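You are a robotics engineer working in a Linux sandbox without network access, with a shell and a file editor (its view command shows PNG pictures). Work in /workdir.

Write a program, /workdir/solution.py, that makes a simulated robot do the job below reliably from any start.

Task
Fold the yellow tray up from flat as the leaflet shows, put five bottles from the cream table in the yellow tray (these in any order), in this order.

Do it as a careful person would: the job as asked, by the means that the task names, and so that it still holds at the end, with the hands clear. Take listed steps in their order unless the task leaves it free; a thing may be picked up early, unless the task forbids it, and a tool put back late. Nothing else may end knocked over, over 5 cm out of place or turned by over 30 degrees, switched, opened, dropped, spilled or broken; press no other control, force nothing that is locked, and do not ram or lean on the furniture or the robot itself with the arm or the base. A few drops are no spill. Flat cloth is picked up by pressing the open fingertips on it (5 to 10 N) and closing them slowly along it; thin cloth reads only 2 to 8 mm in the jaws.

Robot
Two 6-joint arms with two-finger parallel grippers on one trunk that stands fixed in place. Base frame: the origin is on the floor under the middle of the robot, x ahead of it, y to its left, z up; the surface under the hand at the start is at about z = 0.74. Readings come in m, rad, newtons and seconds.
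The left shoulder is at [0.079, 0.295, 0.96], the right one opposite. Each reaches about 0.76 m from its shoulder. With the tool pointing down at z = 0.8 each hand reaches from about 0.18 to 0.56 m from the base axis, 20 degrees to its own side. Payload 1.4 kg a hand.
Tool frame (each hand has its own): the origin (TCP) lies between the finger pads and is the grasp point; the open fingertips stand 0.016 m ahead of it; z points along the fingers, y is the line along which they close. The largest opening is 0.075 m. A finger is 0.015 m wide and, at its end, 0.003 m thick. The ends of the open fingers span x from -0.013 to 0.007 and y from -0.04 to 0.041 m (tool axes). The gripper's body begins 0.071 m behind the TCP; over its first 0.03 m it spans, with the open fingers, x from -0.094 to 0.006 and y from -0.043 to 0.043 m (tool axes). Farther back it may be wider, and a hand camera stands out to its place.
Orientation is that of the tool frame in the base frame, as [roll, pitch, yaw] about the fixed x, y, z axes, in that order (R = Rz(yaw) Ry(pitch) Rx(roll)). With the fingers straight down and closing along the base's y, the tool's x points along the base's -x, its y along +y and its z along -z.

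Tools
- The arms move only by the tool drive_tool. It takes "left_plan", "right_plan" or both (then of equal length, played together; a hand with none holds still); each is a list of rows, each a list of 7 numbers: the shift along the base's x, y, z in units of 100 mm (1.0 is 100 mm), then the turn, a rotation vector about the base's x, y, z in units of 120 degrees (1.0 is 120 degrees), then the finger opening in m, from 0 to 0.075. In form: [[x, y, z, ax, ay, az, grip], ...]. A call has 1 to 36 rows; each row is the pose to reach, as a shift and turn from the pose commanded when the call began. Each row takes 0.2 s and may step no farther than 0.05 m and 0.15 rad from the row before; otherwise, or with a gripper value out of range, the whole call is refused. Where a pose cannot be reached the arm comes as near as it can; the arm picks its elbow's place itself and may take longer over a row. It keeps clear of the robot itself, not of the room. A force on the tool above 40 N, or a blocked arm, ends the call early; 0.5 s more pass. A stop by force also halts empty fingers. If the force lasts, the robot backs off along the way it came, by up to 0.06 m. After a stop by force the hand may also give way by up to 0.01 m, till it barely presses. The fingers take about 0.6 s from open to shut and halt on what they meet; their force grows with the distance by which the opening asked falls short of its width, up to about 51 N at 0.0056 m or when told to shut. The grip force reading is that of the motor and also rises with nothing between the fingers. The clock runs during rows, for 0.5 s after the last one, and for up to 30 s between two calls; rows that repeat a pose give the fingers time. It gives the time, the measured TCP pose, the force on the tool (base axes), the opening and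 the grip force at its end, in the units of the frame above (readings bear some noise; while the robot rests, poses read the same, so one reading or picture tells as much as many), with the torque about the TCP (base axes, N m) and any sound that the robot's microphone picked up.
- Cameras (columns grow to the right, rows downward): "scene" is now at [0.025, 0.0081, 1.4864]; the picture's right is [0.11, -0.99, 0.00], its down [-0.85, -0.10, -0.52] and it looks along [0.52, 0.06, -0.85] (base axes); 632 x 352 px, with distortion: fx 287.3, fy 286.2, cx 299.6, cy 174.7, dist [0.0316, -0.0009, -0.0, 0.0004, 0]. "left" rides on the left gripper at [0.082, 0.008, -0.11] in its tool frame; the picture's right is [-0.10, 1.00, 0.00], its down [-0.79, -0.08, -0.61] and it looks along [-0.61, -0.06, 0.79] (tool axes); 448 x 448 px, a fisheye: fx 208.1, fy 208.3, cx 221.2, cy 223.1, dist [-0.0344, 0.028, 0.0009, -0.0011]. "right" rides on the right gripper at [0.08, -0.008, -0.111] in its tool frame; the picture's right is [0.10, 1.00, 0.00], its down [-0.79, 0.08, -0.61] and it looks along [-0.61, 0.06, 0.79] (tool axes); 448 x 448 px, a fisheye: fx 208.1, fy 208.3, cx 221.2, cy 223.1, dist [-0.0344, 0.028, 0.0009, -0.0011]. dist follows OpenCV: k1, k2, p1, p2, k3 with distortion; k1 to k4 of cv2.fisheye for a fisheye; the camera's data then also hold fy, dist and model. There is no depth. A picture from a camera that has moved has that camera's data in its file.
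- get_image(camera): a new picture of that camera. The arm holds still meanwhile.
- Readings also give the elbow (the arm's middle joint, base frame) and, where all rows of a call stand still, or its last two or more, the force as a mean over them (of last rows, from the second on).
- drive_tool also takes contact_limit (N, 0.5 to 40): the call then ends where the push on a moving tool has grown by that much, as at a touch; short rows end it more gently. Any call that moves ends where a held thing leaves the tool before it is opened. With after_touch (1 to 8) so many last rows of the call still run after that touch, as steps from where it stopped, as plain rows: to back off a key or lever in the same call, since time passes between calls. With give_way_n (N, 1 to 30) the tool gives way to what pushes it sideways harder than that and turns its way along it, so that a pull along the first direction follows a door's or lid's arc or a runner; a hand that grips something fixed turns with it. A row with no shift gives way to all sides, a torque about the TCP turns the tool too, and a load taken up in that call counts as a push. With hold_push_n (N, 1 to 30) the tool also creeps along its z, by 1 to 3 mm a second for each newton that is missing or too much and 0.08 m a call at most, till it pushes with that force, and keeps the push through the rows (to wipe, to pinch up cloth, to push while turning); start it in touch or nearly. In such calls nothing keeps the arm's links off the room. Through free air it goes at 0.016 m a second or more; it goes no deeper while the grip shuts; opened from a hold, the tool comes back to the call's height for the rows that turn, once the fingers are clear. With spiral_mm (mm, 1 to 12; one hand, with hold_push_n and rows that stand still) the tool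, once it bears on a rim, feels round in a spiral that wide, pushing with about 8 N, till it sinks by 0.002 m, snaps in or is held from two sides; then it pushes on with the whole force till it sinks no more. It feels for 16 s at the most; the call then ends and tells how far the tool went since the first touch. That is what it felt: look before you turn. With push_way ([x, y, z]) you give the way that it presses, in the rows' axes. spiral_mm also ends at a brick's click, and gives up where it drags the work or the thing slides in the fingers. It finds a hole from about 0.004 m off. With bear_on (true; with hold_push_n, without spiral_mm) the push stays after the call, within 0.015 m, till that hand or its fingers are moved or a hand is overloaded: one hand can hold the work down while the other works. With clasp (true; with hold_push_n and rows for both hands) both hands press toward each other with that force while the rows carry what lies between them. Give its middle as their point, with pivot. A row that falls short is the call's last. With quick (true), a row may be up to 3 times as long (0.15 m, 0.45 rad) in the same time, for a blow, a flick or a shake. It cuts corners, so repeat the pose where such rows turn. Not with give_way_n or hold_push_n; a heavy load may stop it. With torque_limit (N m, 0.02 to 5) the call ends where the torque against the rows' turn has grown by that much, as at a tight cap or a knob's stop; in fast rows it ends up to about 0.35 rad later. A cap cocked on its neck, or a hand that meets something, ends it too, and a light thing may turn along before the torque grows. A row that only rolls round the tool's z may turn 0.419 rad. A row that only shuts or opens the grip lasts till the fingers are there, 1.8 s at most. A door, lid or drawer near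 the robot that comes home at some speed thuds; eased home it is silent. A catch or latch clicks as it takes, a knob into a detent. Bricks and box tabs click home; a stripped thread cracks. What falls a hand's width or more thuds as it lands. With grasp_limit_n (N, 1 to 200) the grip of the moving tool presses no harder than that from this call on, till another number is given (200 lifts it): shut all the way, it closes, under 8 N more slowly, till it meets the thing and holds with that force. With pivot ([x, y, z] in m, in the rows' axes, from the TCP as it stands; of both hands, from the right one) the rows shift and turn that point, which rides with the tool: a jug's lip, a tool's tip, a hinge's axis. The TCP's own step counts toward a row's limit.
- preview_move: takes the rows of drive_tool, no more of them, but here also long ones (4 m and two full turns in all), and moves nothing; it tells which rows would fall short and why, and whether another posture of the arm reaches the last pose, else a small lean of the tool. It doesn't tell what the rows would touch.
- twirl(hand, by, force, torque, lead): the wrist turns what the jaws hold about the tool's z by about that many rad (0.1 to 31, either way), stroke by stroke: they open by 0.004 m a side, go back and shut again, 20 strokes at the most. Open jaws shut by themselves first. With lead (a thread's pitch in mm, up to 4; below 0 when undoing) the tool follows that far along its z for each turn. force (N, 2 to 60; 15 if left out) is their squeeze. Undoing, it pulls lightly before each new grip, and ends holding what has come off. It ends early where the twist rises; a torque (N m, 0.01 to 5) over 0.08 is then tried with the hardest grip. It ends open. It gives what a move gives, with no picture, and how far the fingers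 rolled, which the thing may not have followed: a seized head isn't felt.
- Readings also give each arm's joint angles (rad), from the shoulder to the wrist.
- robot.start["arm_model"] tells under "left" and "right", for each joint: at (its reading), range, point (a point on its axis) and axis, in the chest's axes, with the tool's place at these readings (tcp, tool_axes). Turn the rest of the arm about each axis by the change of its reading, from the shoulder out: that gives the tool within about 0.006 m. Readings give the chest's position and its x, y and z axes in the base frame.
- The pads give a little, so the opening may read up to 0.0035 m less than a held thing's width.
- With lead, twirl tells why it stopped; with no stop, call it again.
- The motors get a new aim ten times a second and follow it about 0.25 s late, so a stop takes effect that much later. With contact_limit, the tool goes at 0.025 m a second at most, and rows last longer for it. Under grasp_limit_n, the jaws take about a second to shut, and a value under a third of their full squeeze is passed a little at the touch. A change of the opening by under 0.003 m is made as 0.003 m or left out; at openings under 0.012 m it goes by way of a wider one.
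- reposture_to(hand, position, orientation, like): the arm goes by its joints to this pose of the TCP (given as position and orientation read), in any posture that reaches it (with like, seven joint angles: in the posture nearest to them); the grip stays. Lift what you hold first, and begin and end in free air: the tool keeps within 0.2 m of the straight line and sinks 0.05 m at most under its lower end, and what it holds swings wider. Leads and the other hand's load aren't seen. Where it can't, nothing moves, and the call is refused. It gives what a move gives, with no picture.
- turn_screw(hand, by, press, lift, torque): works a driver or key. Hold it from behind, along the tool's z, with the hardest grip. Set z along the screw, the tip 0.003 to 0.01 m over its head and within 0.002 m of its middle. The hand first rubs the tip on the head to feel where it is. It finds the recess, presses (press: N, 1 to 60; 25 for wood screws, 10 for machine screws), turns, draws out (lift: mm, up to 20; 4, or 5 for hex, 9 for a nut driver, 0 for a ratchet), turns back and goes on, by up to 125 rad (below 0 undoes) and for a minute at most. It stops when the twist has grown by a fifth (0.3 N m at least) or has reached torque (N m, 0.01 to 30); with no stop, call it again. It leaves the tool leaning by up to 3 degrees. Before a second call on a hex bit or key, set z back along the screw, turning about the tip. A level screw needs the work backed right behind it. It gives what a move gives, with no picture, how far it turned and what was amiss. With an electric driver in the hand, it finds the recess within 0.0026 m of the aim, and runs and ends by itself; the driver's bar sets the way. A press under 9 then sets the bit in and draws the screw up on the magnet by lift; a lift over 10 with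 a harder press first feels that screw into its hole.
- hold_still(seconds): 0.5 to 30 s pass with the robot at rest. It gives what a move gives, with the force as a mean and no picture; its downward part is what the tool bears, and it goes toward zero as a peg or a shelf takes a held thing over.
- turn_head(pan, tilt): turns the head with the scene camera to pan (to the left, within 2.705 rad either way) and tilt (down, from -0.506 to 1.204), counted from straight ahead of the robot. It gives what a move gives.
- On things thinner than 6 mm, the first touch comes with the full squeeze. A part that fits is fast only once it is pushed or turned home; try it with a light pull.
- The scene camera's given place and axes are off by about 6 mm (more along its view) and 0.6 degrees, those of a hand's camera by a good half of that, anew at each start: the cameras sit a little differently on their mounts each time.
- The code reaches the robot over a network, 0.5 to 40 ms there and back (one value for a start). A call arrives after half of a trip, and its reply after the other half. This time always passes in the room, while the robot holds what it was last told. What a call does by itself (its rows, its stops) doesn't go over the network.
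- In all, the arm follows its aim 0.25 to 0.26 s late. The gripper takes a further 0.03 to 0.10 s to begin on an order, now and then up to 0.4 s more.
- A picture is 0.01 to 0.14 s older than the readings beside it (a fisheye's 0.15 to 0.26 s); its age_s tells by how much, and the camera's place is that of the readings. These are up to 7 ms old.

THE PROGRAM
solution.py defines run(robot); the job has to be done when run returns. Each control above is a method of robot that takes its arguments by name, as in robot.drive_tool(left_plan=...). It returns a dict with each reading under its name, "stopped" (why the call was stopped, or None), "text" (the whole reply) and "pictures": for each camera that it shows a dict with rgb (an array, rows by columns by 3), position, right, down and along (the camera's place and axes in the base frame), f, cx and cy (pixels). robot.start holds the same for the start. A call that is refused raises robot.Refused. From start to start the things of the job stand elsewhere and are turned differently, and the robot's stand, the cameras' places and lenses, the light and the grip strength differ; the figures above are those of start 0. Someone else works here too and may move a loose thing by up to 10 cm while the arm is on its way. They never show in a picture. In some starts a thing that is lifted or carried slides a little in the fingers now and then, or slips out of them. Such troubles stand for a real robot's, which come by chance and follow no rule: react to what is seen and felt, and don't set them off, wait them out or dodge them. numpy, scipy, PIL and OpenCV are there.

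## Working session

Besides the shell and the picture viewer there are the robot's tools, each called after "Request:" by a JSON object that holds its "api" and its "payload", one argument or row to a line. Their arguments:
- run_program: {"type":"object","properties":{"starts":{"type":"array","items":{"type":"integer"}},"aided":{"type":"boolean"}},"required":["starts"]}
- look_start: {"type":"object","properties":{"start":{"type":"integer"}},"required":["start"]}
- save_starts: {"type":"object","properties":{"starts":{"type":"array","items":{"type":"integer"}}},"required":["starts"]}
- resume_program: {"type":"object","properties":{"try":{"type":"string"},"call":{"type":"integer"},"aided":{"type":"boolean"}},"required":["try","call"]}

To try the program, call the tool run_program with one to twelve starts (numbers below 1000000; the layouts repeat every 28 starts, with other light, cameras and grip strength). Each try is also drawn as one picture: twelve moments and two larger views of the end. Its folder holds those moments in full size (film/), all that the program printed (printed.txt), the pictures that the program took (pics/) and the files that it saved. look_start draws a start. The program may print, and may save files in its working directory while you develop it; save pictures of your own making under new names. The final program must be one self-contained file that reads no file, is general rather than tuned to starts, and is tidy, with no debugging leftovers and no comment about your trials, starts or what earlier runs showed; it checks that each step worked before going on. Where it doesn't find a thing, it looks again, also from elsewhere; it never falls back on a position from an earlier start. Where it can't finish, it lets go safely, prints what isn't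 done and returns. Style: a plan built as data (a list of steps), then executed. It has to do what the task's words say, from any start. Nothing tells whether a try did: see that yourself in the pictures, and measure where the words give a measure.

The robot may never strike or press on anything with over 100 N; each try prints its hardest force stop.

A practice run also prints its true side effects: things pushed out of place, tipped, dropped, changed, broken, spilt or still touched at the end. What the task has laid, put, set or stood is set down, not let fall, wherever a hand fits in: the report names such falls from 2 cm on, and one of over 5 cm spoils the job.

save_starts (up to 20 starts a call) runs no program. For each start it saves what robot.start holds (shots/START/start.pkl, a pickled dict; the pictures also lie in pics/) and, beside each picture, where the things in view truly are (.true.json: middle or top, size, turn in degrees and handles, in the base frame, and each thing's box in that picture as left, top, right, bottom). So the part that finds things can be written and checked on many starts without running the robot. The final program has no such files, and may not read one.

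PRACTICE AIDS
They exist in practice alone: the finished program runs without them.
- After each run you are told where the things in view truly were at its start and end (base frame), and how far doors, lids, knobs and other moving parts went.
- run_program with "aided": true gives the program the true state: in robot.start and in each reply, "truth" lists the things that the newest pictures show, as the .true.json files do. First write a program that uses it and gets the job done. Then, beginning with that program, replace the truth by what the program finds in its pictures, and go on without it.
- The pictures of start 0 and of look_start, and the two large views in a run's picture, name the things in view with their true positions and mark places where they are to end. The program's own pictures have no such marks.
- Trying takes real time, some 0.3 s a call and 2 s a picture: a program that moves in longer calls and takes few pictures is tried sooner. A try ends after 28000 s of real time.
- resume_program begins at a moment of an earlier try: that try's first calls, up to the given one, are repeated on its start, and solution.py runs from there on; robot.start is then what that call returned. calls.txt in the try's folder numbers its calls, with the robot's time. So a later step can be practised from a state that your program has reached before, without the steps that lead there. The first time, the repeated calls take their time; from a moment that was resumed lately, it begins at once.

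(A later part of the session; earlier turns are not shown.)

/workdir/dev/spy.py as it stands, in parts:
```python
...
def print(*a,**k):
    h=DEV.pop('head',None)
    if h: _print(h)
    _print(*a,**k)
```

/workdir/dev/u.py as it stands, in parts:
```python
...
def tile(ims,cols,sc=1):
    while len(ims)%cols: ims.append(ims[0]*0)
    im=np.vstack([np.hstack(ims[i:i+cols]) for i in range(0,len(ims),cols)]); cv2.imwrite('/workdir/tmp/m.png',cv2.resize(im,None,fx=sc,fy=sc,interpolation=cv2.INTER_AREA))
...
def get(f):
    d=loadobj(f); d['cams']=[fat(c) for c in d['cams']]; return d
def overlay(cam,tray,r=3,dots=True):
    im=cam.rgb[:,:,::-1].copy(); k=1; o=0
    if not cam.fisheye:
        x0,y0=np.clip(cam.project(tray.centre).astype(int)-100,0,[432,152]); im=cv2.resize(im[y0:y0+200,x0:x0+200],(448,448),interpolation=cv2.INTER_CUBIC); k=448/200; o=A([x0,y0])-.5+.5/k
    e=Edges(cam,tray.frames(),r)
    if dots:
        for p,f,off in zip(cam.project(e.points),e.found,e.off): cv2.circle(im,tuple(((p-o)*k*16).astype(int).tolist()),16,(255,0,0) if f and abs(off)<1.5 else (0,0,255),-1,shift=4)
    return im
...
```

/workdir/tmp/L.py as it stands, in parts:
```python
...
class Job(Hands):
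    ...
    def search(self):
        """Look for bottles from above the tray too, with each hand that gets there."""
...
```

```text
truly, at the start (base frame, m): yellow tray middle [0.509, 0.078, 0.741], turned -82.0 degrees; bottle middle [0.464, 0.362, 0.778], turned 93.0 degrees; yellow tray inside top [0.513, 0.078, 0.743], turned -82.0 degrees; bottle middle [0.58, -0.164, 0.778], turned -50.0 degrees; bottle middle [0.397, 0.402, 0.778], turned -74.0 degrees; bottle middle [0.449, -0.181, 0.778], turned -163.0 degrees; bottle middle [0.565, 0.295, 0.778], turned -25.0 degrees; yellow tray left front ear middle [0.398, 0.204, 0.741], turned to 0.0 degrees (shut 90.0, open 0.0); yellow tray left inner wall middle [0.482, 0.268, 0.741], turned to 0.0 degrees (shut 90.0, open 0.0); yellow tray left wall top middle [0.486, 0.241, 0.741], turned to 0.0 degrees (shut 90.0, open 0.0); yellow tray right front ear middle [0.437, -0.074, 0.741], turned to 0.0 degrees (shut 90.0, open 0.0); yellow tray left outer wall middle [0.49, 0.214, 0.741], turned to 0.0 degrees (shut 90.0, open 0.0); yellow tray front wall middle [0.416, 0.065, 0.741], turned to 0.0 degrees (shut 90.0, open 0.0); yellow tray right outer wall middle [0.528, -0.059, 0.741], turned to 0.0 degrees (shut 90.0, open 0.0); yellow tray left back ear middle [0.58, 0.23, 0.741], turned to 0.0 degrees (shut 90.0, open 0.0); yellow tray right wall top middle [0.532, -0.086, 0.741], turned to 0.0 degrees (shut 90.0, open 0.0)
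truly, at the end (base frame, m): yellow tray middle [0.389, 0.065, 0.741], turned -82.0 degrees; bottle middle [0.409, 0.132, 0.781], turned -81.0 degrees; yellow tray inside top [0.393, 0.066, 0.743], turned -82.0 degrees; bottle middle [0.387, 0.064, 0.781], turned 176.0 degrees; bottle middle [0.425, 0.003, 0.781], turned 20.0 degrees; bottle middle [0.358, 0.127, 0.781], turned -65.0 degrees; bottle middle [0.37, -0.004, 0.781], turned 98.0 degrees; deer card middle [0.353, -0.402, 0.824], turned -90.0 degrees; yellow tray left wall top middle [0.373, 0.174, 0.79], turned to 88.2 degrees (shut 90.0, open 0.0); yellow tray left outer wall middle [0.373, 0.177, 0.766], turned to 89.4 degrees (shut 90.0, open 0.0); yellow tray left inner wall middle [0.374, 0.17, 0.766], turned to 90.9 degrees (shut 90.0, open 0.0); fish card middle [0.415, -0.48, 0.824], turned -90.0 degrees; yellow tray right wall top middle [0.405, -0.044, 0.79], turned to 89.7 degrees (shut 90.0, open 0.0); yellow tray front wall middle [0.321, 0.055, 0.766], turned to 90.6 degrees (shut 90.0, open 0.0); yellow tray right outer wall middle [0.406, -0.047, 0.766], turned to 89.4 degrees (shut 90.0, open 0.0); yellow tray right inner wall middle [0.405, -0.04, 0.766], turned to 89.4 degrees (shut 90.0, open 0.0)
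truly, parts that move: yellow tray left front ear turns from 90 (shut) to 0 (open) degrees: 0 at the start, 0 to 131.6 on the way, 89.6 at the end; yellow tray left inner wall turns from 90 (shut) to 0 (open) degrees: 0 at the start, 0 to 111.1 on the way, 90.9 at the end; yellow tray left wall top turns from 90 (shut) to 0 (open) degrees: 0 at the start, 0 to 99.5 on the way, 88.2 at the end; yellow tray right front ear turns from 90 (shut) to 0 (open) degrees: 0 at the start, 0 to 131.4 on the way, 89.6 at the end; yellow tray left outer wall turns from 90 (shut) to 0 (open) degrees: 0 at the start, 0 to 90.6 on the way, 89.4 at the end; yellow tray front wall turns from 90 (shut) to 0 (open) degrees: 0 at the start, 0 to 91.6 on the way, 90.6 at the end; yellow tray right outer wall turns from 90 (shut) to 0 (open) degrees: 0 at the start, 0 to 90.6 on the way, 89.4 at the end; yellow tray left back ear turns from 90 (shut) to 0 (open) degrees: 0 at the start, -2.3 to 135.2 on the way, 89.6 at the end

start 220: the program ran to its end; ended at 884 s after 352 calls; force stops 0; side effects: none; picture: runs/104_start220/film.png
truly, at the start (base frame, m): yellow tray middle [0.45, 0.137, 0.741], turned -101.0 degrees; bottle middle [0.513, 0.458, 0.778], turned -32.0 degrees; yellow tray inside top [0.454, 0.136, 0.743], turned -101.0 degrees; bottle middle [0.386, 0.404, 0.778], turned -107.0 degrees; bottle middle [0.415, -0.172, 0.778], turned -176.0 degrees; bottle middle [0.666, 0.359, 0.778], turned 114.0 degrees; bottle middle [0.537, -0.192, 0.778], turned -89.0 degrees; yellow tray right front ear middle [0.333, 0.017, 0.741], turned to 0.0 degrees (shut 90.0, open 0.0); yellow tray right inner wall middle [0.413, -0.051, 0.741], turned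 to 0.0 degrees (shut 90.0, open 0.0); yellow tray right wall top middle [0.418, -0.025, 0.741], turned to 0.0 degrees (shut 90.0, open 0.0); yellow tray right outer wall middle [0.424, 0.002, 0.741], turned to 0.0 degrees (shut 90.0, open 0.0); yellow tray left front ear middle [0.387, 0.293, 0.741], turned to 0.0 degrees (shut 90.0, open 0.0); yellow tray front wall middle [0.359, 0.155, 0.741], turned to 0.0 degrees (shut 90.0, open 0.0); yellow tray right back ear middle [0.513, -0.018, 0.741], turned to 0.0 degrees (shut 90.0, open 0.0); yellow tray left outer wall middle [0.477, 0.272, 0.741], turned to 0.0 degrees (shut 90.0, open 0.0); yellow tray left wall top middle [0.482, 0.299, 0.741], turned to 0.0 degrees (shut 90.0, open 0.0)
truly, at the end (base frame, m): yellow tray middle [0.438, 0.117, 0.741], turned -103.0 degrees; bottle middle [0.428, 0.182, 0.781], turned -132.0 degrees; yellow tray inside top [0.441, 0.116, 0.743], turned -103.0 degrees; bottle middle [0.394, 0.057, 0.781], turned 157.0 degrees; bottle middle [0.438, 0.111, 0.781], turned -25.0 degrees; bottle middle [0.446, 0.047, 0.781], turned -90.0 degrees; bottle middle [0.483, 0.176, 0.781], turned 84.0 degrees; deer card middle [0.403, -0.352, 0.824], turned -90.0 degrees; yellow tray left wall top middle [0.463, 0.224, 0.789], turned to 91.8 degrees (shut 90.0, open 0.0); yellow tray front wall middle [0.371, 0.133, 0.766], turned to 90.6 degrees (shut 90.0, open 0.0); fish card middle [0.465, -0.43, 0.824], turned -90.0 degrees; yellow tray left inner wall middle [0.462, 0.22, 0.766], turned to 87.4 degrees (shut 90.0, open 0.0); yellow tray left outer wall middle [0.464, 0.227, 0.766], turned to 89.4 degrees (shut 90.0, open 0.0); yellow tray right wall top middle [0.412, 0.01, 0.79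], turned to 89.6 degrees (shut 90.0, open 0.0); yellow tray right outer wall middle [0.411, 0.006, 0.766], turned to 89.4 degrees (shut 90.0, open 0.0); yellow tray back wall middle [0.505, 0.101, 0.766], turned to 89.4 degrees (shut 90.0, open 0.0)
truly, parts that move: yellow tray right front ear turns from 90 (shut) to 0 (open) degrees: 0 at the start, 0 to 129.5 on the way, 89.6 at the end; yellow tray right inner wall turns from 90 (shut) to 0 (open) degrees: 0 at the start, 0 to 109.9 on the way, 89.5 at the end; yellow tray right wall top turns from 90 (shut) to 0 (open) degrees: 0 at the start, 0 to 100.1 on the way, 89.6 at the end; yellow tray right outer wall turns from 90 (shut) to 0 (open) degrees: 0 at the start, 0 to 90.6 on the way, 89.4 at the end; yellow tray left front ear turns from 90 (shut) to 0 (open) degrees: 0 at the start, 0 to 133.9 on the way, 89.6 at the end; yellow tray front wall turns from 90 (shut) to 0 (open) degrees: 0 at the start, 0 to 91.7 on the way, 90.6 at the end; yellow tray right back ear turns from 90 (shut) to 0 (open) degrees: 0 at the start, -1.1 to 137.5 on the way, 89.6 at the end; yellow tray left outer wall turns from 90 (shut) to 0 (open) degrees: 0 at the start, -0.6 to 90.7 on the way, 89.4 at the end

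start 215: the program ran to its end; ended at 813 s after 327 calls; force stops 0; side effects: none; picture: runs/104_start215/film.png
truly, at the start (base frame, m): yellow tray middle [0.431, 0.049, 0.741], turned 98.0 degrees; bottle middle [0.46, 0.326, 0.778], turned -20.0 degrees; yellow tray inside top [0.427, 0.049, 0.743], turned 98.0 degrees; bottle middle [0.596, 0.3, 0.778], turned 58.0 degrees; bottle middle [0.374, -0.218, 0.778], turned 150.0 degrees; bottle middle [0.341, 0.332, 0.778], turned -94.0 degrees; bottle middle [0.429, -0.296, 0.778], turned -58.0 degrees; yellow tray left back ear middle [0.359, -0.102, 0.741], turned to 0.0 degrees (shut 90.0, open 0.0); yellow tray right back ear middle [0.32, 0.176, 0.741], turned to 0.0 degrees (shut 90.0, open 0.0); yellow tray right wall top middle [0.408, 0.213, 0.741], turned to 0.0 degrees (shut 90.0, open 0.0); yellow tray right outer wall middle [0.412, 0.185, 0.741], turned to 0.0 degrees (shut 90.0, open 0.0); yellow tray right inner wall middle [0.404, 0.239, 0.741], turned to 0.0 degrees (shut 90.0, open 0.0); yellow tray left outer wall middle [0.449, -0.087, 0.741], turned to 0.0 degrees (shut 90.0, open 0.0); yellow tray left wall top middle [0.453, -0.114, 0.741], turned to 0.0 degrees (shut 90.0, open 0.0); yellow tray back wall middle [0.338, 0.036, 0.741], turned to 0.0 degrees (shut 90.0, open 0.0); yellow tray left inner wall middle [0.457, -0.141, 0.741], turned to 0.0 degrees (shut 90.0, open 0.0)
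truly, at the end (base frame, m): yellow tray middle [0.43, 0.012, 0.741], turned 106.0 degrees; bottle middle [0.386, 0.07, 0.781], turned -79.0 degrees; yellow tray inside top [0.426, 0.011, 0.743], turned 106.0 degrees; bottle middle [0.423, -0.056, 0.781], turned 158.0 degrees; bottle middle [0.426, 0.011, 0.781], turned -14.0 degrees; bottle middle [0.439, 0.082, 0.781], turned -2.0 degrees; bottle middle [0.474, -0.044, 0.781], turned 61.0 degrees; deer card middle [0.353, -0.452, 0.824], turned -90.0 degrees; yellow tray right wall top middle [0.399, 0.118, 0.79], turned to 88.9 degrees (shut 90.0, open 0.0); yellow tray right outer wall middle [0.398, 0.121, 0.766], turned to 89.4 degrees (shut 90.0, open 0.0); yellow tray right inner wall middle [0.4, 0.114, 0.766], turned to 90.3 degrees (shut 90.0, open 0.0); yellow tray left wall top middle [0.461, -0.094, 0.789], turned to 93.2 degrees (shut 90.0, open 0.0); yellow tray left outer wall middle [0.462, -0.097, 0.766], turned to 89.4 degrees (shut 90.0, open 0.0); yellow tray left inner wall middle [0.46, -0.09, 0.766], turned to 85.9 degrees (shut 90.0, open 0.0); fish card middle [0.415, -0.53, 0.824], turned -90.0 degrees; yellow tray back wall middle [0.364, -0.008, 0.766], turned to 90.6 degrees (shut 90.0, open 0.0)
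truly, parts that move: yellow tray left back ear turns from 90 (shut) to 0 (open) degrees: 0 at the start, 0 to 134 on the way, 89.6 at the end; yellow tray right back ear turns from 90 (shut) to 0 (open) degrees: 0 at the start, 0 to 131.3 on the way, 89.6 at the end; yellow tray right wall top turns from 90 (shut) to 0 (open) degrees: 0 at the start, 0 to 99.5 on the way, 88.9 at the end; yellow tray right outer wall turns from 90 (shut) to 0 (open) degrees: 0 at the start, 0 to 90.7 on the way, 89.4 at the end; yellow tray right inner wall turns from 90 (shut) to 0 (open) degrees: 0 at the start, 0 to 111.8 on the way, 90.3 at the end; yellow tray left outer wall turns from 90 (shut) to 0 (open) degrees: 0 at the start, 0 to 90.6 on the way, 89.4 at the end; yellow tray left wall top turns from 90 (shut) to 0 (open) degrees: 0 at the start, 0 to 100.1 on the way, 93.2 at the end; yellow tray back wall turns from 90 (shut) to 0 (open) degrees: 0 at the start, 0 to 91.6 on the way, 90.6 at the end
```

```bash
cd /workdir; for d in runs/104_*; do echo "== $d"; grep -E "TROUBLE|ALL DONE|GAVE|Error|note:|FAIL" $d/out.txt | grep -v "click, click" | sed 's/ | .*//' | cut -c1-200; done; grep -nE "^ >|bottles|loaded|place|^##|TROUBLE" runs/104_start212/out.txt | grep -vE "flick|stroke|fold_ear" | cut -c1-210 | tail -60
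```

```text
== runs/104_start168
   note: 310 ['stopped in row 5 (left hand): the held thing left the tool; the commanded pose is now the measured one']
!! TROUBLE 14 call 310 the left arm was stopped: stopped in row 5 (left hand): the held thing left the tool; the commanded pose is now the measured one
ALL DONE t 903.3 mishaps 1
== runs/104_start184
ALL DONE t 935.0 mishaps 0
== runs/104_start188
   note: 147 ['stopped in row 8 (left hand): the force on the tool passed its limit at 40 N (the readings are from after the stop); the commanded pose is now the measured one']
!! TROUBLE 6 call 147 the left arm was stopped: stopped in row 8 (left hand): the force on the tool passed its limit at 40 N (the readings are from after the stop); the commanded pose is now the measu
!! TROUBLE 6 call 169 the right hand had no room to fold ear
   note: 338 ['stopped in row 5 (right hand): the held thing left the tool; the commanded pose is now the measured one']
!! TROUBLE 17 call 338 the right arm was stopped: stopped in row 5 (right hand): the held thing left the tool; the commanded pose is now the measured one
   note: 348 ['stopped in row 6 (right hand): the held thing left the tool; the commanded pose is now the measured one']
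!! TROUBLE 17 call 348 the right arm was stopped: stopped in row 6 (right hand): the held thing left the tool; the commanded pose is now the measured one
ALL DONE t 1044.7 mishaps 4
== runs/104_start191
ALL DONE t 1126.0 mishaps 0
== runs/104_start193
   note: 39 ['stopped in row 13 (right hand): the arm was blocked (hand on something outside); the commanded pose is now the measured one']
!! TROUBLE 1 call 39 the right arm was stopped: stopped in row 13 (right hand): the arm was blocked (hand on something outside); the commanded pose is now the measured one
ALL DONE t 965.9 mishaps 1
== runs/104_start212
!! TROUBLE 18 call 365 the left hand cannot reach that far
!! TROUBLE 18 call 371 the left hand cannot reach that far
!! TROUBLE 18 call 377 the left hand cannot reach that far
!! TROUBLE 18 call 383 the left hand cannot reach that far
GAVE UP
== runs/104_start215
ALL DONE t 812.5 mishaps 0
== runs/104_start216
   note: 149 ['stopped in row 9 (left hand): the force on the tool passed its limit at 40 N (the readings are from after the stop); the commanded pose is now the measured one']
!! TROUBLE 6 call 149 the left arm was stopped: stopped in row 9 (left hand): the force on the tool passed its limit at 40 N (the readings are from after the stop); the commanded pose is now the measu
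!! TROUBLE 7 call 179 the right hand had no room to fold ear
!! TROUBLE 18 call 360 the left hand cannot reach that far
ALL DONE t 993.4 mishaps 3
== runs/104_start218
   note: 41 ['stopped in row 5 (left hand): the held thing left the tool; the commanded pose is now the measured one']
!! TROUBLE 1 call 41 the left arm was stopped: stopped in row 5 (left hand): the held thing left the tool; the commanded pose is now the measured one
ALL DONE t 909.2 mishaps 1
== runs/104_start219
   note: 323 ['stopped in row 2 (right hand): the held thing left the tool; the commanded pose is now the measured one']
ALL DONE t 1114.8 mishaps 0
== runs/104_start220
   note: 230 ['stopped in row 2 (left hand): the held thing left the tool; the commanded pose is now the measured one']
   note: 277 ['stopped in row 2 (right hand): the held thing left the tool; the commanded pose is now the measured one']
ALL DONE t 883.8 mishaps 0
== runs/104_start221
   note: 248 ['stopped in row 2 (left hand): the held thing left the tool; the commanded pose is now the measured one']
ALL DONE t 961.7 mishaps 0
63:  bottles [[0.32, 0.5], [0.63, 0.14], [0.58, -0.07], [0.36, -0.05], [0.63, 0.46]]
64:  place (0.43 0.22 16) -> (0.43 0.22 16) margin 7
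65: > 112 right clamp {'u': -0.068, 'lean': 20, 'roll': 90} m7
91:## 3 stand the far wall up t=413.2
92: > 144 left overfold {'lean': -10, 'top': 144} m7
100:## 4 turn in the far left ear t=465.1
101:  place (0.42 0.22 15) -> (0.42 0.21 6) margin 7
110:## 5 turn in the near left ear t=492.7
117:## 6 turn in the far right ear t=506.1
119:  bottles [[0.36, -0.05], [0.32, 0.5], [0.58, -0.07], [0.63, 0.14], [0.63, 0.46]]
120:  place (0.43 0.21 5) -> (0.42 0.11 6) margin 5
121: > 178 right carry {'hold': [28.167, 15.0, 0.0, 0.068], 'goal': ([-0.129, -0.34, 0.0], 'S', 0.025), 'heading': 0.0} m8 [ 0.358 -0.053] 
127: > 185 right carry {'hold': [12.242, 50.0, 0.0, 0.068], 'goal': ([0.148, -0.166, 0.0], 'S', 0.025), 'heading': 0.0} m8 [ 0.583 -0.07 ] 
133: > 193 left clamp {'u': 0.068, 'lean': -20, 'roll': -90} m5
145:## 7 turn in the near right ear t=610.1
152:## 8 lift the right flap t=629.1
153: > 217 right raise_flap {'tilt': 10} m8
160:## 9 lift the left flap t=649.2
162:  bottles [[0.59, 0.06], [0.34, -0.14], [0.63, 0.14], [0.32, 0.5], [0.63, 0.46]]
163:  place (0.43 0.10 5) -> (0.43 0.10 5) margin 8
164: > 232 right clamp {'u': -0.068, 'lean': 15, 'roll': 90} m8
168: > 237 left raise_flap {'tilt': 10} m8
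175:## 10 roll the left end in and latch it t=699.4
176: > 246 left roll_end {'tilt': 10} m8
204:## 11 press the left end level t=733.7
206:  bottles [[0.32, 0.5], [0.63, 0.45], [0.59, 0.06], [0.63, 0.13], [0.34, -0.14]]
207: > 278 left press_ridge {'tilt': 0.0, 'roll': 90} m8
213:## 12 roll the right end in and latch it t=765.6
214:  place (0.44 0.10 6) -> (0.44 0.10 6) margin 8
215: > 284 left clamp {'u': 0.068, 'lean': -20, 'roll': -90} m8
219: > 289 right roll_end {'tilt': 10} m8
247:## 13 press the right end level t=822.2
249:  bottles [[0.59, 0.06], [0.32, 0.5], [0.34, -0.14], [0.64, 0.14], [0.63, 0.46]]
250: > 325 right press_ridge {'tilt': 10, 'roll': 90} m8
256:## 14 put bottle 1 in the tray t=853.4
257: > 330 right carry {'hold': [17.18, 15.0, 0.0, 0.068], 'goal': ([-0.027, -0.064, 0.003], 'S', 0.075), 'heading': 0.0} m7 [ 0.338 -0.14 ] 
265:## 15 put bottle 2 in the tray t=874.4
266: > 338 left carry {'hold': [0.521, 0.0, 0.0, 0.068], 'goal': ([-0.027, 0.064, 0.003], 'S', 0.075), 'heading': 0.0} m7 [0.319 0.501] 
274:## 16 put bottle 3 in the tray t=901.2
275: > 347 left carry {'hold': [-36.297, 30.0, 0.0, 0.068], 'goal': ([0.027, 0.064, 0.003], 'S', 0.075), 'heading': 0.0} m5 [0.594 0.064] 
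283:## 17 put bottle 4 in the tray t=920.9
284: > 355 left carry {'hold': [2.901, 42.0, 0.0, 0.068], 'goal': ([0.027, -0.064, 0.003], 'S', 0.075), 'heading': 0.0} m2 [0.634 0.46 ] 
292:## 18 put bottle 5 in the tray t=942.9
293: > 363 left carry {'hold': [-28.811, 30.0, 0.0, 0.068], 'goal': ([0.0, 0.0, 0.003], 'S', 0.075), 'heading': 20} m-1 [0.635 0.139] 
294:!! TROUBLE 18 call 365 the left hand cannot reach that far | w+=90 e++=90 e+-=90 w-=90 e-+=90 e--=90 o+=90 t+=90 i+=90 o-=90 t-=90 i-=90 | w+=89 w-=91 e++=90 e-+=90 o+=89 t+=90 i+=89 e+-=90 e--=90 o-=89 t-=
296:  bottles [[0.64, 0.14], [0.42, 0.04], [0.4, 0.16], [0.47, 0.04], [0.45, 0.18]]
297:  loaded [[-30.0, 62.0], [-24.0, -67.0], [32.0, -64.0], [24.0, 71.0]]
298:## 18 put bottle 5 in the tray t=954.8
299: > 369 left carry {'hold': [-27.475, 30.0, 0.0, 0.068], 'goal': ([0.0, 0.0, 0.003], 'S', 0.075), 'heading': 0.0} m-2 [0.636 0.138] 
300:!! TROUBLE 18 call 371 the left hand cannot reach that far | w+=90 e++=90 e+-=90 w-=90 e-+=90 e--=90 o+=90 t+=90 i+=90 o-=90 t-=90 i-=90 | w+=89 w-=91 e++=90 e-+=90 o+=89 t+=90 i+=89 e+-=90 e--=90 o-=89 t-=
302:  bottles [[0.64, 0.14], [0.4, 0.16], [0.42, 0.04], [0.47, 0.04], [0.45, 0.18]]
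303:  loaded [[-30.0, 63.0], [-25.0, -66.0], [31.0, -64.0], [24.0, 71.0]]
304:## 18 put bottle 5 in the tray t=977.8
305: > 375 left carry {'hold': [-27.64, 30.0, 0.0, 0.068], 'goal': ([0.0, 0.0, 0.003], 'S', 0.075), 'heading': 0.0} m-2 [0.636 0.138] 
306:!! TROUBLE 18 call 377 the left hand cannot reach that far | w+=90 e++=90 e+-=90 w-=90 e-+=90 e--=90 o+=90 t+=90 i+=90 o-=90 t-=90 i-=90 | w+=89 w-=91 e++=90 e-+=90 o+=89 t+=90 i+=89 e+-=90 e--=90 o-=89 t-=
308:  bottles [[0.64, 0.14], [0.4, 0.16], [0.42, 0.04], [0.47, 0.04], [0.45, 0.18]]
309:  loaded [[-30.0, 62.0], [-24.0, -66.0], [31.0, -64.0], [25.0, 71.0]]
310:## 18 put bottle 5 in the tray t=997.2
311: > 381 left carry {'hold': [-27.57, 30.0, 0.0, 0.068], 'goal': ([0.0, 0.0, 0.003], 'S', 0.075), 'heading': 0.0} m-2 [0.636 0.138] 
312:!! TROUBLE 18 call 383 the left hand cannot reach that far | w+=90 e++=90 e+-=90 w-=90 e-+=90 e--=90 o+=90 t+=90 i+=90 o-=90 t-=90 i-=90 | w+=89 w-=91 e++=90 e-+=90 o+=89 t+=90 i+=89 e+-=90 e--=90 o-=89 t-=
```

```bash
cd /workdir && cat ctx.sh; ./ctx.sh 104_start188 135 170 200; echo ------; ./ctx.sh 104_start216 140 152 200; echo -----; ./ctx.sh 104_start193 30 50 220; echo ----; ./ctx.sh 104_start218 34 46 220
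```

```text
#!/bin/bash
# ctx.sh RUNPREFIX FROMCALL TOCALL
f=$(ls -d /workdir/runs/$1* | head -1)/out.txt; awk -v a=$2 -v b=$3 '{ if (match($0,/^ *(go|fit|>|note:) [0-9]+/)) { split($0,w," "); c=w[2]+0 } if (c>=a && c<=b) print }' $f | cut -c1-${4:-170}
   go 135 lag [-2.5  0.2 -0.3] f [0.3 0.7 2.2] w 0.0745 e-+=87
  fit 137 OK [[98, 77], [62, 62]] moved [ 1.1 -0.6] -0.1 e-+=92 | 87
CHECKPOINT 5 call 137
## 6 turn in the far right ear t=416.5
  fit 143 OK [[153, 144], [160, 146], [121, 113]] moved [8.1 0.4] 1.5  | w-=50
  bottles [[0.44, 0.42], [0.49, -0.19], [0.5, 0.47], [0.64, -0.09], [0.74, 0.38]]
  place (0.46 0.15 21) -> (0.45 0.08 -18) margin 7
 > 143 left clamp {'u': 0.068, 'lean': -20, 'roll': -90} m7
  fit 145 OK [[158, 131]] moved [-0.7  2.2] -0.5  | 
   go 146 lag [-4.4  2.5 -0. ] f [ 0.7 -0.4 -9.5] w 0.0675 
   note: 147 ['stopped in row 8 (left hand): the force on the tool passed its limit at 40 N (the readings are from after the stop); the commanded pose is now the measured one']
!! TROUBLE 6 call 147 the left arm was stopped: stopped in row 8 (left hand): the force on the tool passed its limit at 40 N (the readings are from after the stop); the commanded pose is now the measu
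  fit 153 OK [[159, 150], [179, 156], [122, 115]] moved [ 1.6 -1.4] 1.9 w-=48 | 50
  bottles [[0.5, -0.18], [0.45, 0.42], [0.51, 0.48], [0.65, -0.09], [0.75, 0.38]]
## 6 turn in the far right ear t=458.8
  place (0.46 0.16 22) -> (0.45 0.08 -18) margin 8
 > 153 left clamp {'u': 0.052, 'lean': -20, 'roll': -90} m8
  fit 155 OK [[171, 132]] moved [-3.1 -0.3] -0.3  | w-=50
   go 156 lag [-4.1  4.6  0.2] f [ 0.7 -0.7 -9.7] w 0.0676 
   go 157 lag [-15.5   5.1  -1.9] f [ 1.6 -0.3 -9.2] w 0.0034 w-=90
  fit 161 OK [[103, 101], [123, 117]] moved [ 7.4 -1.5] 1.6  | w-=86
  fit 164 OK [[104, 103], [126, 123]] moved [-1.3 -2.2] -0.7  | 
  fit 169 OK [[168, 161], [131, 130], [157, 144]] moved [ 9.7 -2.3] -3.6  | w-=51
  bottles [[0.44, 0.42], [0.49, -0.19], [0.51, 0.47], [0.64, -0.09], [0.74, 0.38]]
!! TROUBLE 6 call 169 the right hand had no room to fold ear | w+=83 e++=84 w-=53 e-+=92 | w+=83 w-=51 e++=86 e-+=87 e+-=-1
------
  fit 145 OK [[162, 154], [148, 132], [112, 109]] moved [11.   0.8] 1.1  | w-=52
  bottles [[0.49, -0.19], [0.44, 0.42], [0.64, -0.09], [0.51, 0.47], [0.75, 0.38]]
  place (0.46 0.12 18) -> (0.45 0.08 -18) margin 7
 > 145 left clamp {'u': 0.068, 'lean': -20, 'roll': -90} m7
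  fit 147 OK [[158, 138]] moved [-1.  -0.1] -0.4  | 
   go 148 lag [-2.2  3.3  0.6] f [ 0.3 -0.5 -8.9] w 0.068 
   note: 149 ['stopped in row 9 (left hand): the force on the tool passed its limit at 40 N (the readings are from after the stop); the commanded pose is now the measured one']
!! TROUBLE 6 call 149 the left arm was stopped: stopped in row 9 (left hand): the force on the tool passed its limit at 40 N (the readings are from after the stop); the commanded pose is now the measu
-----
  fit 36 OK [[151, 143], [180, 173], [180, 152]] moved [6.7 0.4] -0.2  | 
  bottles [[0.48, -0.06], [0.6, -0.09], [0.5, 0.51], [0.67, 0.48], [0.66, 0.41]]
CHECKPOINT 0 call 36
## 1 crease the near wall t=90.0
  place (0.53 0.23 24) -> (0.48 0.10 18) margin -0
  place (0.48 0.10 18) -> (0.48 0.10 18) margin 5
  place (0.48 0.10 18) -> (0.48 0.13 -18) margin 4
 > 36 right pin {'v': -0.0, 'u': -0.14, 'tilt': 40, 'lean': 25} m7
  fit 38 OK [[131, 114]] moved [0.2 1.2] 0.1  | 
   note: 39 ['stopped in row 13 (right hand): the arm was blocked (hand on something outside); the commanded pose is now the measured one']
!! TROUBLE 1 call 39 the right arm was stopped: stopped in row 13 (right hand): the arm was blocked (hand on something outside); the commanded pose is now the measured one |  | 
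  fit 45 OK [[150, 144], [180, 172], [180, 153]] moved [ 3.1 -1.2] -0.3  | 
  bottles [[0.48, -0.06], [0.51, 0.51], [0.61, -0.09], [0.67, 0.48], [0.66, 0.41]]
## 1 crease the near wall t=135.4
 > 45 right pin {'v': -0.02, 'u': -0.14, 'tilt': 40, 'lean': 10} m5
  fit 47 OK [[151, 133]] moved [-2.8 -0.9] -0.0  | 
   go 48 lag [-4.1  2.4 -1.7] f [-1.3 -0.8 -8.4] w 0.0 
 > 48 left flick {'tilt': 8} m8
----
  fit 36 OK [[180, 163], [180, 171], [180, 165]] moved [4.1 2.8] 0.7  | 
  bottles [[0.47, 0.35], [0.4, 0.39], [0.43, -0.19], [0.56, 0.28], [0.57, -0.18]]
CHECKPOINT 0 call 36
## 1 crease the near wall t=92.6
  place (0.50 0.06 6) -> (0.38 0.12 18) margin 5
  place (0.38 0.12 18) -> (0.40 0.09 18) margin 8
  place (0.40 0.09 18) -> (0.40 0.05 -18) margin 8
 > 36 left carry {'hold': [-14.601, 30.0, 0.0, 0.068], 'goal': ([0.127, 0.264, 0.0], 'S', 0.075), 'heading': -45} m8 [0.565 0.281] 
   go 39 lag [-0.8 -0.4 -0.1] f [ 0.3  0.1 -0.3] w 0.069 
   go 40 lag [-0.3  0.1 -1.4] f [-0.7  0.1  1.1] w 0.0374 
   note: 41 ['stopped in row 5 (left hand): the held thing left the tool; the commanded pose is now the measured one']
!! TROUBLE 1 call 41 the left arm was stopped: stopped in row 5 (left hand): the held thing left the tool; the commanded pose is now the measured one |  | 
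  fit 46 OK [[180, 164], [180, 170], [180, 166]] moved [2.3 1.4] -0.2  | 
  bottles [[0.47, 0.35], [0.57, -0.18], [0.4, 0.4], [0.57, 0.28], [0.44, -0.19]]
## 1 crease the near wall t=128.7
 > 46 left carry {'hold': [-14.462, 30.0, 0.0, 0.068], 'goal': ([0.124, 0.263, 0.0], 'S', 0.075), 'heading': -45} m8 [0.568 0.28 ] 
```

```bash
cd /workdir && grep -H "TROUBLE" runs/{09[4-9],10[0-4]}_*/out.txt | sed 's/ | .*//; s/runs.//; s/.out.txt:!! TROUBLE//' | sed 's/stopped in row [0-9]* //; s/; the commanded.*//; s/(the readings.*//' | cut -c1-170 | grep -v "held thing"; echo; python3 - <<'E'
import glob,re
for f in sorted(glob.glob('/workdir/runs/099_*/out.txt')+glob.glob('/workdir/runs/10[04]_*/out.txt')):
    L=open(f).read().split('\n'); out=[]
    for i,l in enumerate(L):
        if re.match(r' > \d+ \w+ clamp',l):
            gos=[x for x in L[i+1:i+5] if x.startswith('   go')]
            step=[x for x in L[:i] if x.startswith('##')][-1].split()[1]
            if len(gos)>1: out.append(f"{step}{l.split()[2][0]}:"+re.search(r'lag \[\s*(\S+)',gos[1])[1])
    print(f[14:26],*out)
E
```

```text
094_start40 3 call 123 the left hand cannot reach that far
094_start40 3 call 139 the left hand cannot reach that far
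094_start40 3 call 164 the left hand cannot reach that far
094_start41 3 call 138 the left hand cannot reach that far
094_start41 3 call 163 the left hand cannot reach that far
094_start41 9 call 257 the left arm was stopped: out of reach
094_start41 10 call 367 the tabs did not click home
094_start41 10 call 392 the left arm was stopped: out of reach
094_start41 10 call 424 the left arm was stopped: out of reach
094_start41 10 call 452 the left arm was stopped: out of reach
094_start44 3 call 172 the left hand cannot reach that far
094_start44 3 call 188 the left hand cannot reach that far
094_start44 3 call 204 the left hand cannot reach that far
094_start56 3 call 139 the left hand cannot reach that far
094_start56 3 call 164 the left hand cannot reach that far
094_start56 3 call 189 the left hand cannot reach that far
094_start56 17 call 413 the left camera does not show the tray as expected
094_start62 3 call 121 the left hand cannot reach that far
094_start62 3 call 146 the left hand cannot reach that far
094_start62 3 call 168 the left hand cannot reach that far
094_start62 3 call 184 the left hand cannot reach that far
095_start52 1 call 54 the ear is not between the fingers
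095_start53 18 call 364 no way was found to move a bottle
095_start53 18 call 367 no way was found to move a bottle
095_start53 18 call 370 no way was found to move a bottle
095_start57 9 call 200 the right arm was stopped: out of reach
095_start59 1 call 76 the left arm was stopped: (right hand): the force on the tool passed its limit at 40 N 
095_start79 1 call 73 the left hand had no room to flick
095_start79 1 call 84 the left hand had no room to flick
095_start79 1 call 95 the left hand had no room to flick
098_start121 18 call 330 the bottle is no longer there
098_start121 19 call 346 a bottle is not in its place
098_start121 18 call 355 the left hand cannot reach that far
098_start121 18 call 364 the left hand cannot reach that far
098_start121 18 call 373 the left hand cannot reach that far
098_start126 2 call 112 the ear is not between the fingers
098_start128 4 call 162 the left arm was stopped: out of reach
098_start128 5 call 188 the left hand had no room to fold ear
098_start128 7 call 271 the right hand had no room to fold ear
098_start128 18 call 444 the right hand cannot reach that far
099_start143 12 call 299 the right arm was stopped: out of reach
099_start144 16 call 315 the left camera does not show the tray as expected
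100_start145 0 call 2 the blank was not found
100_start147 0 call 2 the blank was not found
100_start148 0 call 2 the blank was not found
100_start149 0 call 2 the blank was not found
100_start150 0 call 2 the blank was not found
100_start151 0 call 2 the blank was not found
100_start152 0 call 2 the blank was not found
100_start154 0 call 2 the blank was not found
100_start163 0 call 2 the blank was not found
100_start163 18 call 412 no way was found to move a bottle
100_start163 18 call 416 no way was found to move a bottle
100_start163 18 call 419 no way was found to move a bottle
100_start163 18 call 422 no way was found to move a bottle
100_start164 0 call 2 the blank was not found
100_start164 1 call 66 the ear is not between the fingers
100_start166 0 call 2 the blank was not found
100_start167 0 call 2 the blank was not found
104_start188 6 call 147 the left arm was stopped: (left hand): the force on the tool passed its limit at 40 N 
104_start188 6 call 169 the right hand had no room to fold ear
104_start193 1 call 39 the right arm was stopped: (right hand): the arm was blocked (hand on something outside)
104_start212 18 call 365 the left hand cannot reach that far
104_start212 18 call 371 the left hand cannot reach that far
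104_start212 18 call 377 the left hand cannot reach that far
104_start212 18 call 383 the left hand cannot reach that far
104_start216 6 call 149 the left arm was stopped: (left hand): the force on the tool passed its limit at 40 N 
104_start216 7 call 179 the right hand had no room to fold ear
104_start216 18 call 360 the left hand cannot reach that far

099_start140 2r:-7.8 6l:-8. 9r:-9.7 12l:-10.9
099_start141 2r:-8.8 6l:-11.6 9r:-9.8 12l:-17.
099_start142 2r:-10.2 6l:-14.8 9r:-10.7 12l:-14.7
099_start143 2r:-7.5 6l:-8.8 9r:-8.4 12l:-15.1 12l:-13.5
099_start144 2r:-12.5 6l:-10.9 9r:-11.8 12l:-12.5
099_start146 2r:-7.4 6l:-11.9 9r:-10.2 12l:-14.1
099_start153 2r:-8.1 6l:-8.9 9r:-9.9 12l:-10.6
099_start158 2r:-8.9 6l:-13.5 9r:-8.8 12l:-6.9
099_start159 2r:-9.3 6l:-11.8 9r:-11.1 12l:-13.4
099_start160 2r:-10.9 6l:-14.3 9r:-11.2 12l:-13.1
099_start161 2r:-11. 6l:-9.8 9r:-11.7 12l:-14.4
099_start162 2r:-9.2 6l:-11.2 9r:-8.5 12l:-16.7
100_start145 2r:-7.9 6l:-14.3 9r:-8.6 12l:-14.4
100_start147 2r:-9.3 6l:-14.4 9r:-8.5 12l:-14.5
100_start148 2r:-11.2 6l:-7.1 9r:-10.3 12l:-11.
100_start149 2r:-9.1 6l:-9.3 9r:-12.8 12l:-11.6
100_start150 2r:-9.2 6l:-11.2 9r:-11.2 12l:-15.3
100_start151 2r:-10.2 6l:-13.5 9r:-11.8 12l:-12.9
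100_start152 2r:-8.7 6l:-15.9 9r:-9.2 12l:-17.4
100_start154 2r:-9.7 6l:-9.2 9r:-10.3 12l:-11.2
100_start163 2l:-6.3 2r:-5.1 6l:-9.8 9r:-7.8 12l:-17.9
100_start164 2r:-8.8 6l:-11.5 9r:-8. 12l:-9.5
100_start166 2l:-12.4 2r:-10.8 6l:-12.1 9r:-12.5 12l:-14.9
100_start167 2r:-10.9 6l:-12.1 9r:-11.9 12l:-9.6
104_start168 2r:-5.3 6l:-10.2 9r:-10.5 12l:-14.1
104_start184 2l:-11. 2r:-7. 6l:-14.5 9r:-9.3 12l:-18.6
104_start188 2r:-9.6 6l:-15.5 6l:-8.4 9r:-11.3 12l:-13.2
104_start191 2l:-7. 2r:-10.2 6l:-13.7 9r:-9.8 12l:-15.1
104_start193 2l:-10.2 2r:-10.4 6l:-15.4 9r:-9.9 12l:-14.6
104_start212 2l:-10.2 2r:-7. 6l:-15.4 9r:-9.5 12l:-13.4
104_start215 2r:-10.1 6l:-11.9 9r:-10.3 12l:-14.7
104_start216 2r:-10. 6l:-10.8 7l:-7.7 9r:-10.5 12l:-14.4
104_start218 2r:-10.3 6l:-13.1 9r:-12. 12l:-12.
104_start219 2l:-4. 2r:-7.1 6l:-8.1 9r:-9.7 12l:-10.4
104_start220 2r:-11.1 6l:-9.2 9r:-9.1 12l:-12.5
104_start221 2l:-9.9 2r:-10.3 6l:-9.8 9l:-9.7 9r:-9.5 12l:-15.5
```

```bash
cd /workdir && cat > dev/q68.py <<'E'
exec(open('/workdir/dev/u.py').read())
ims=[]
for n in ('145','155','161'):
    d=get(f'/workdir/runs/104_start188/x_{n}.pkl')
    for c in d['cams'][:2]: ims.append(overlay(c,d['tray'],dots=False))
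tile(ims,2,1.2)
E
python3 dev/q68.py 2>&1 | grep -v Deprec
```

```text
(no output)
```

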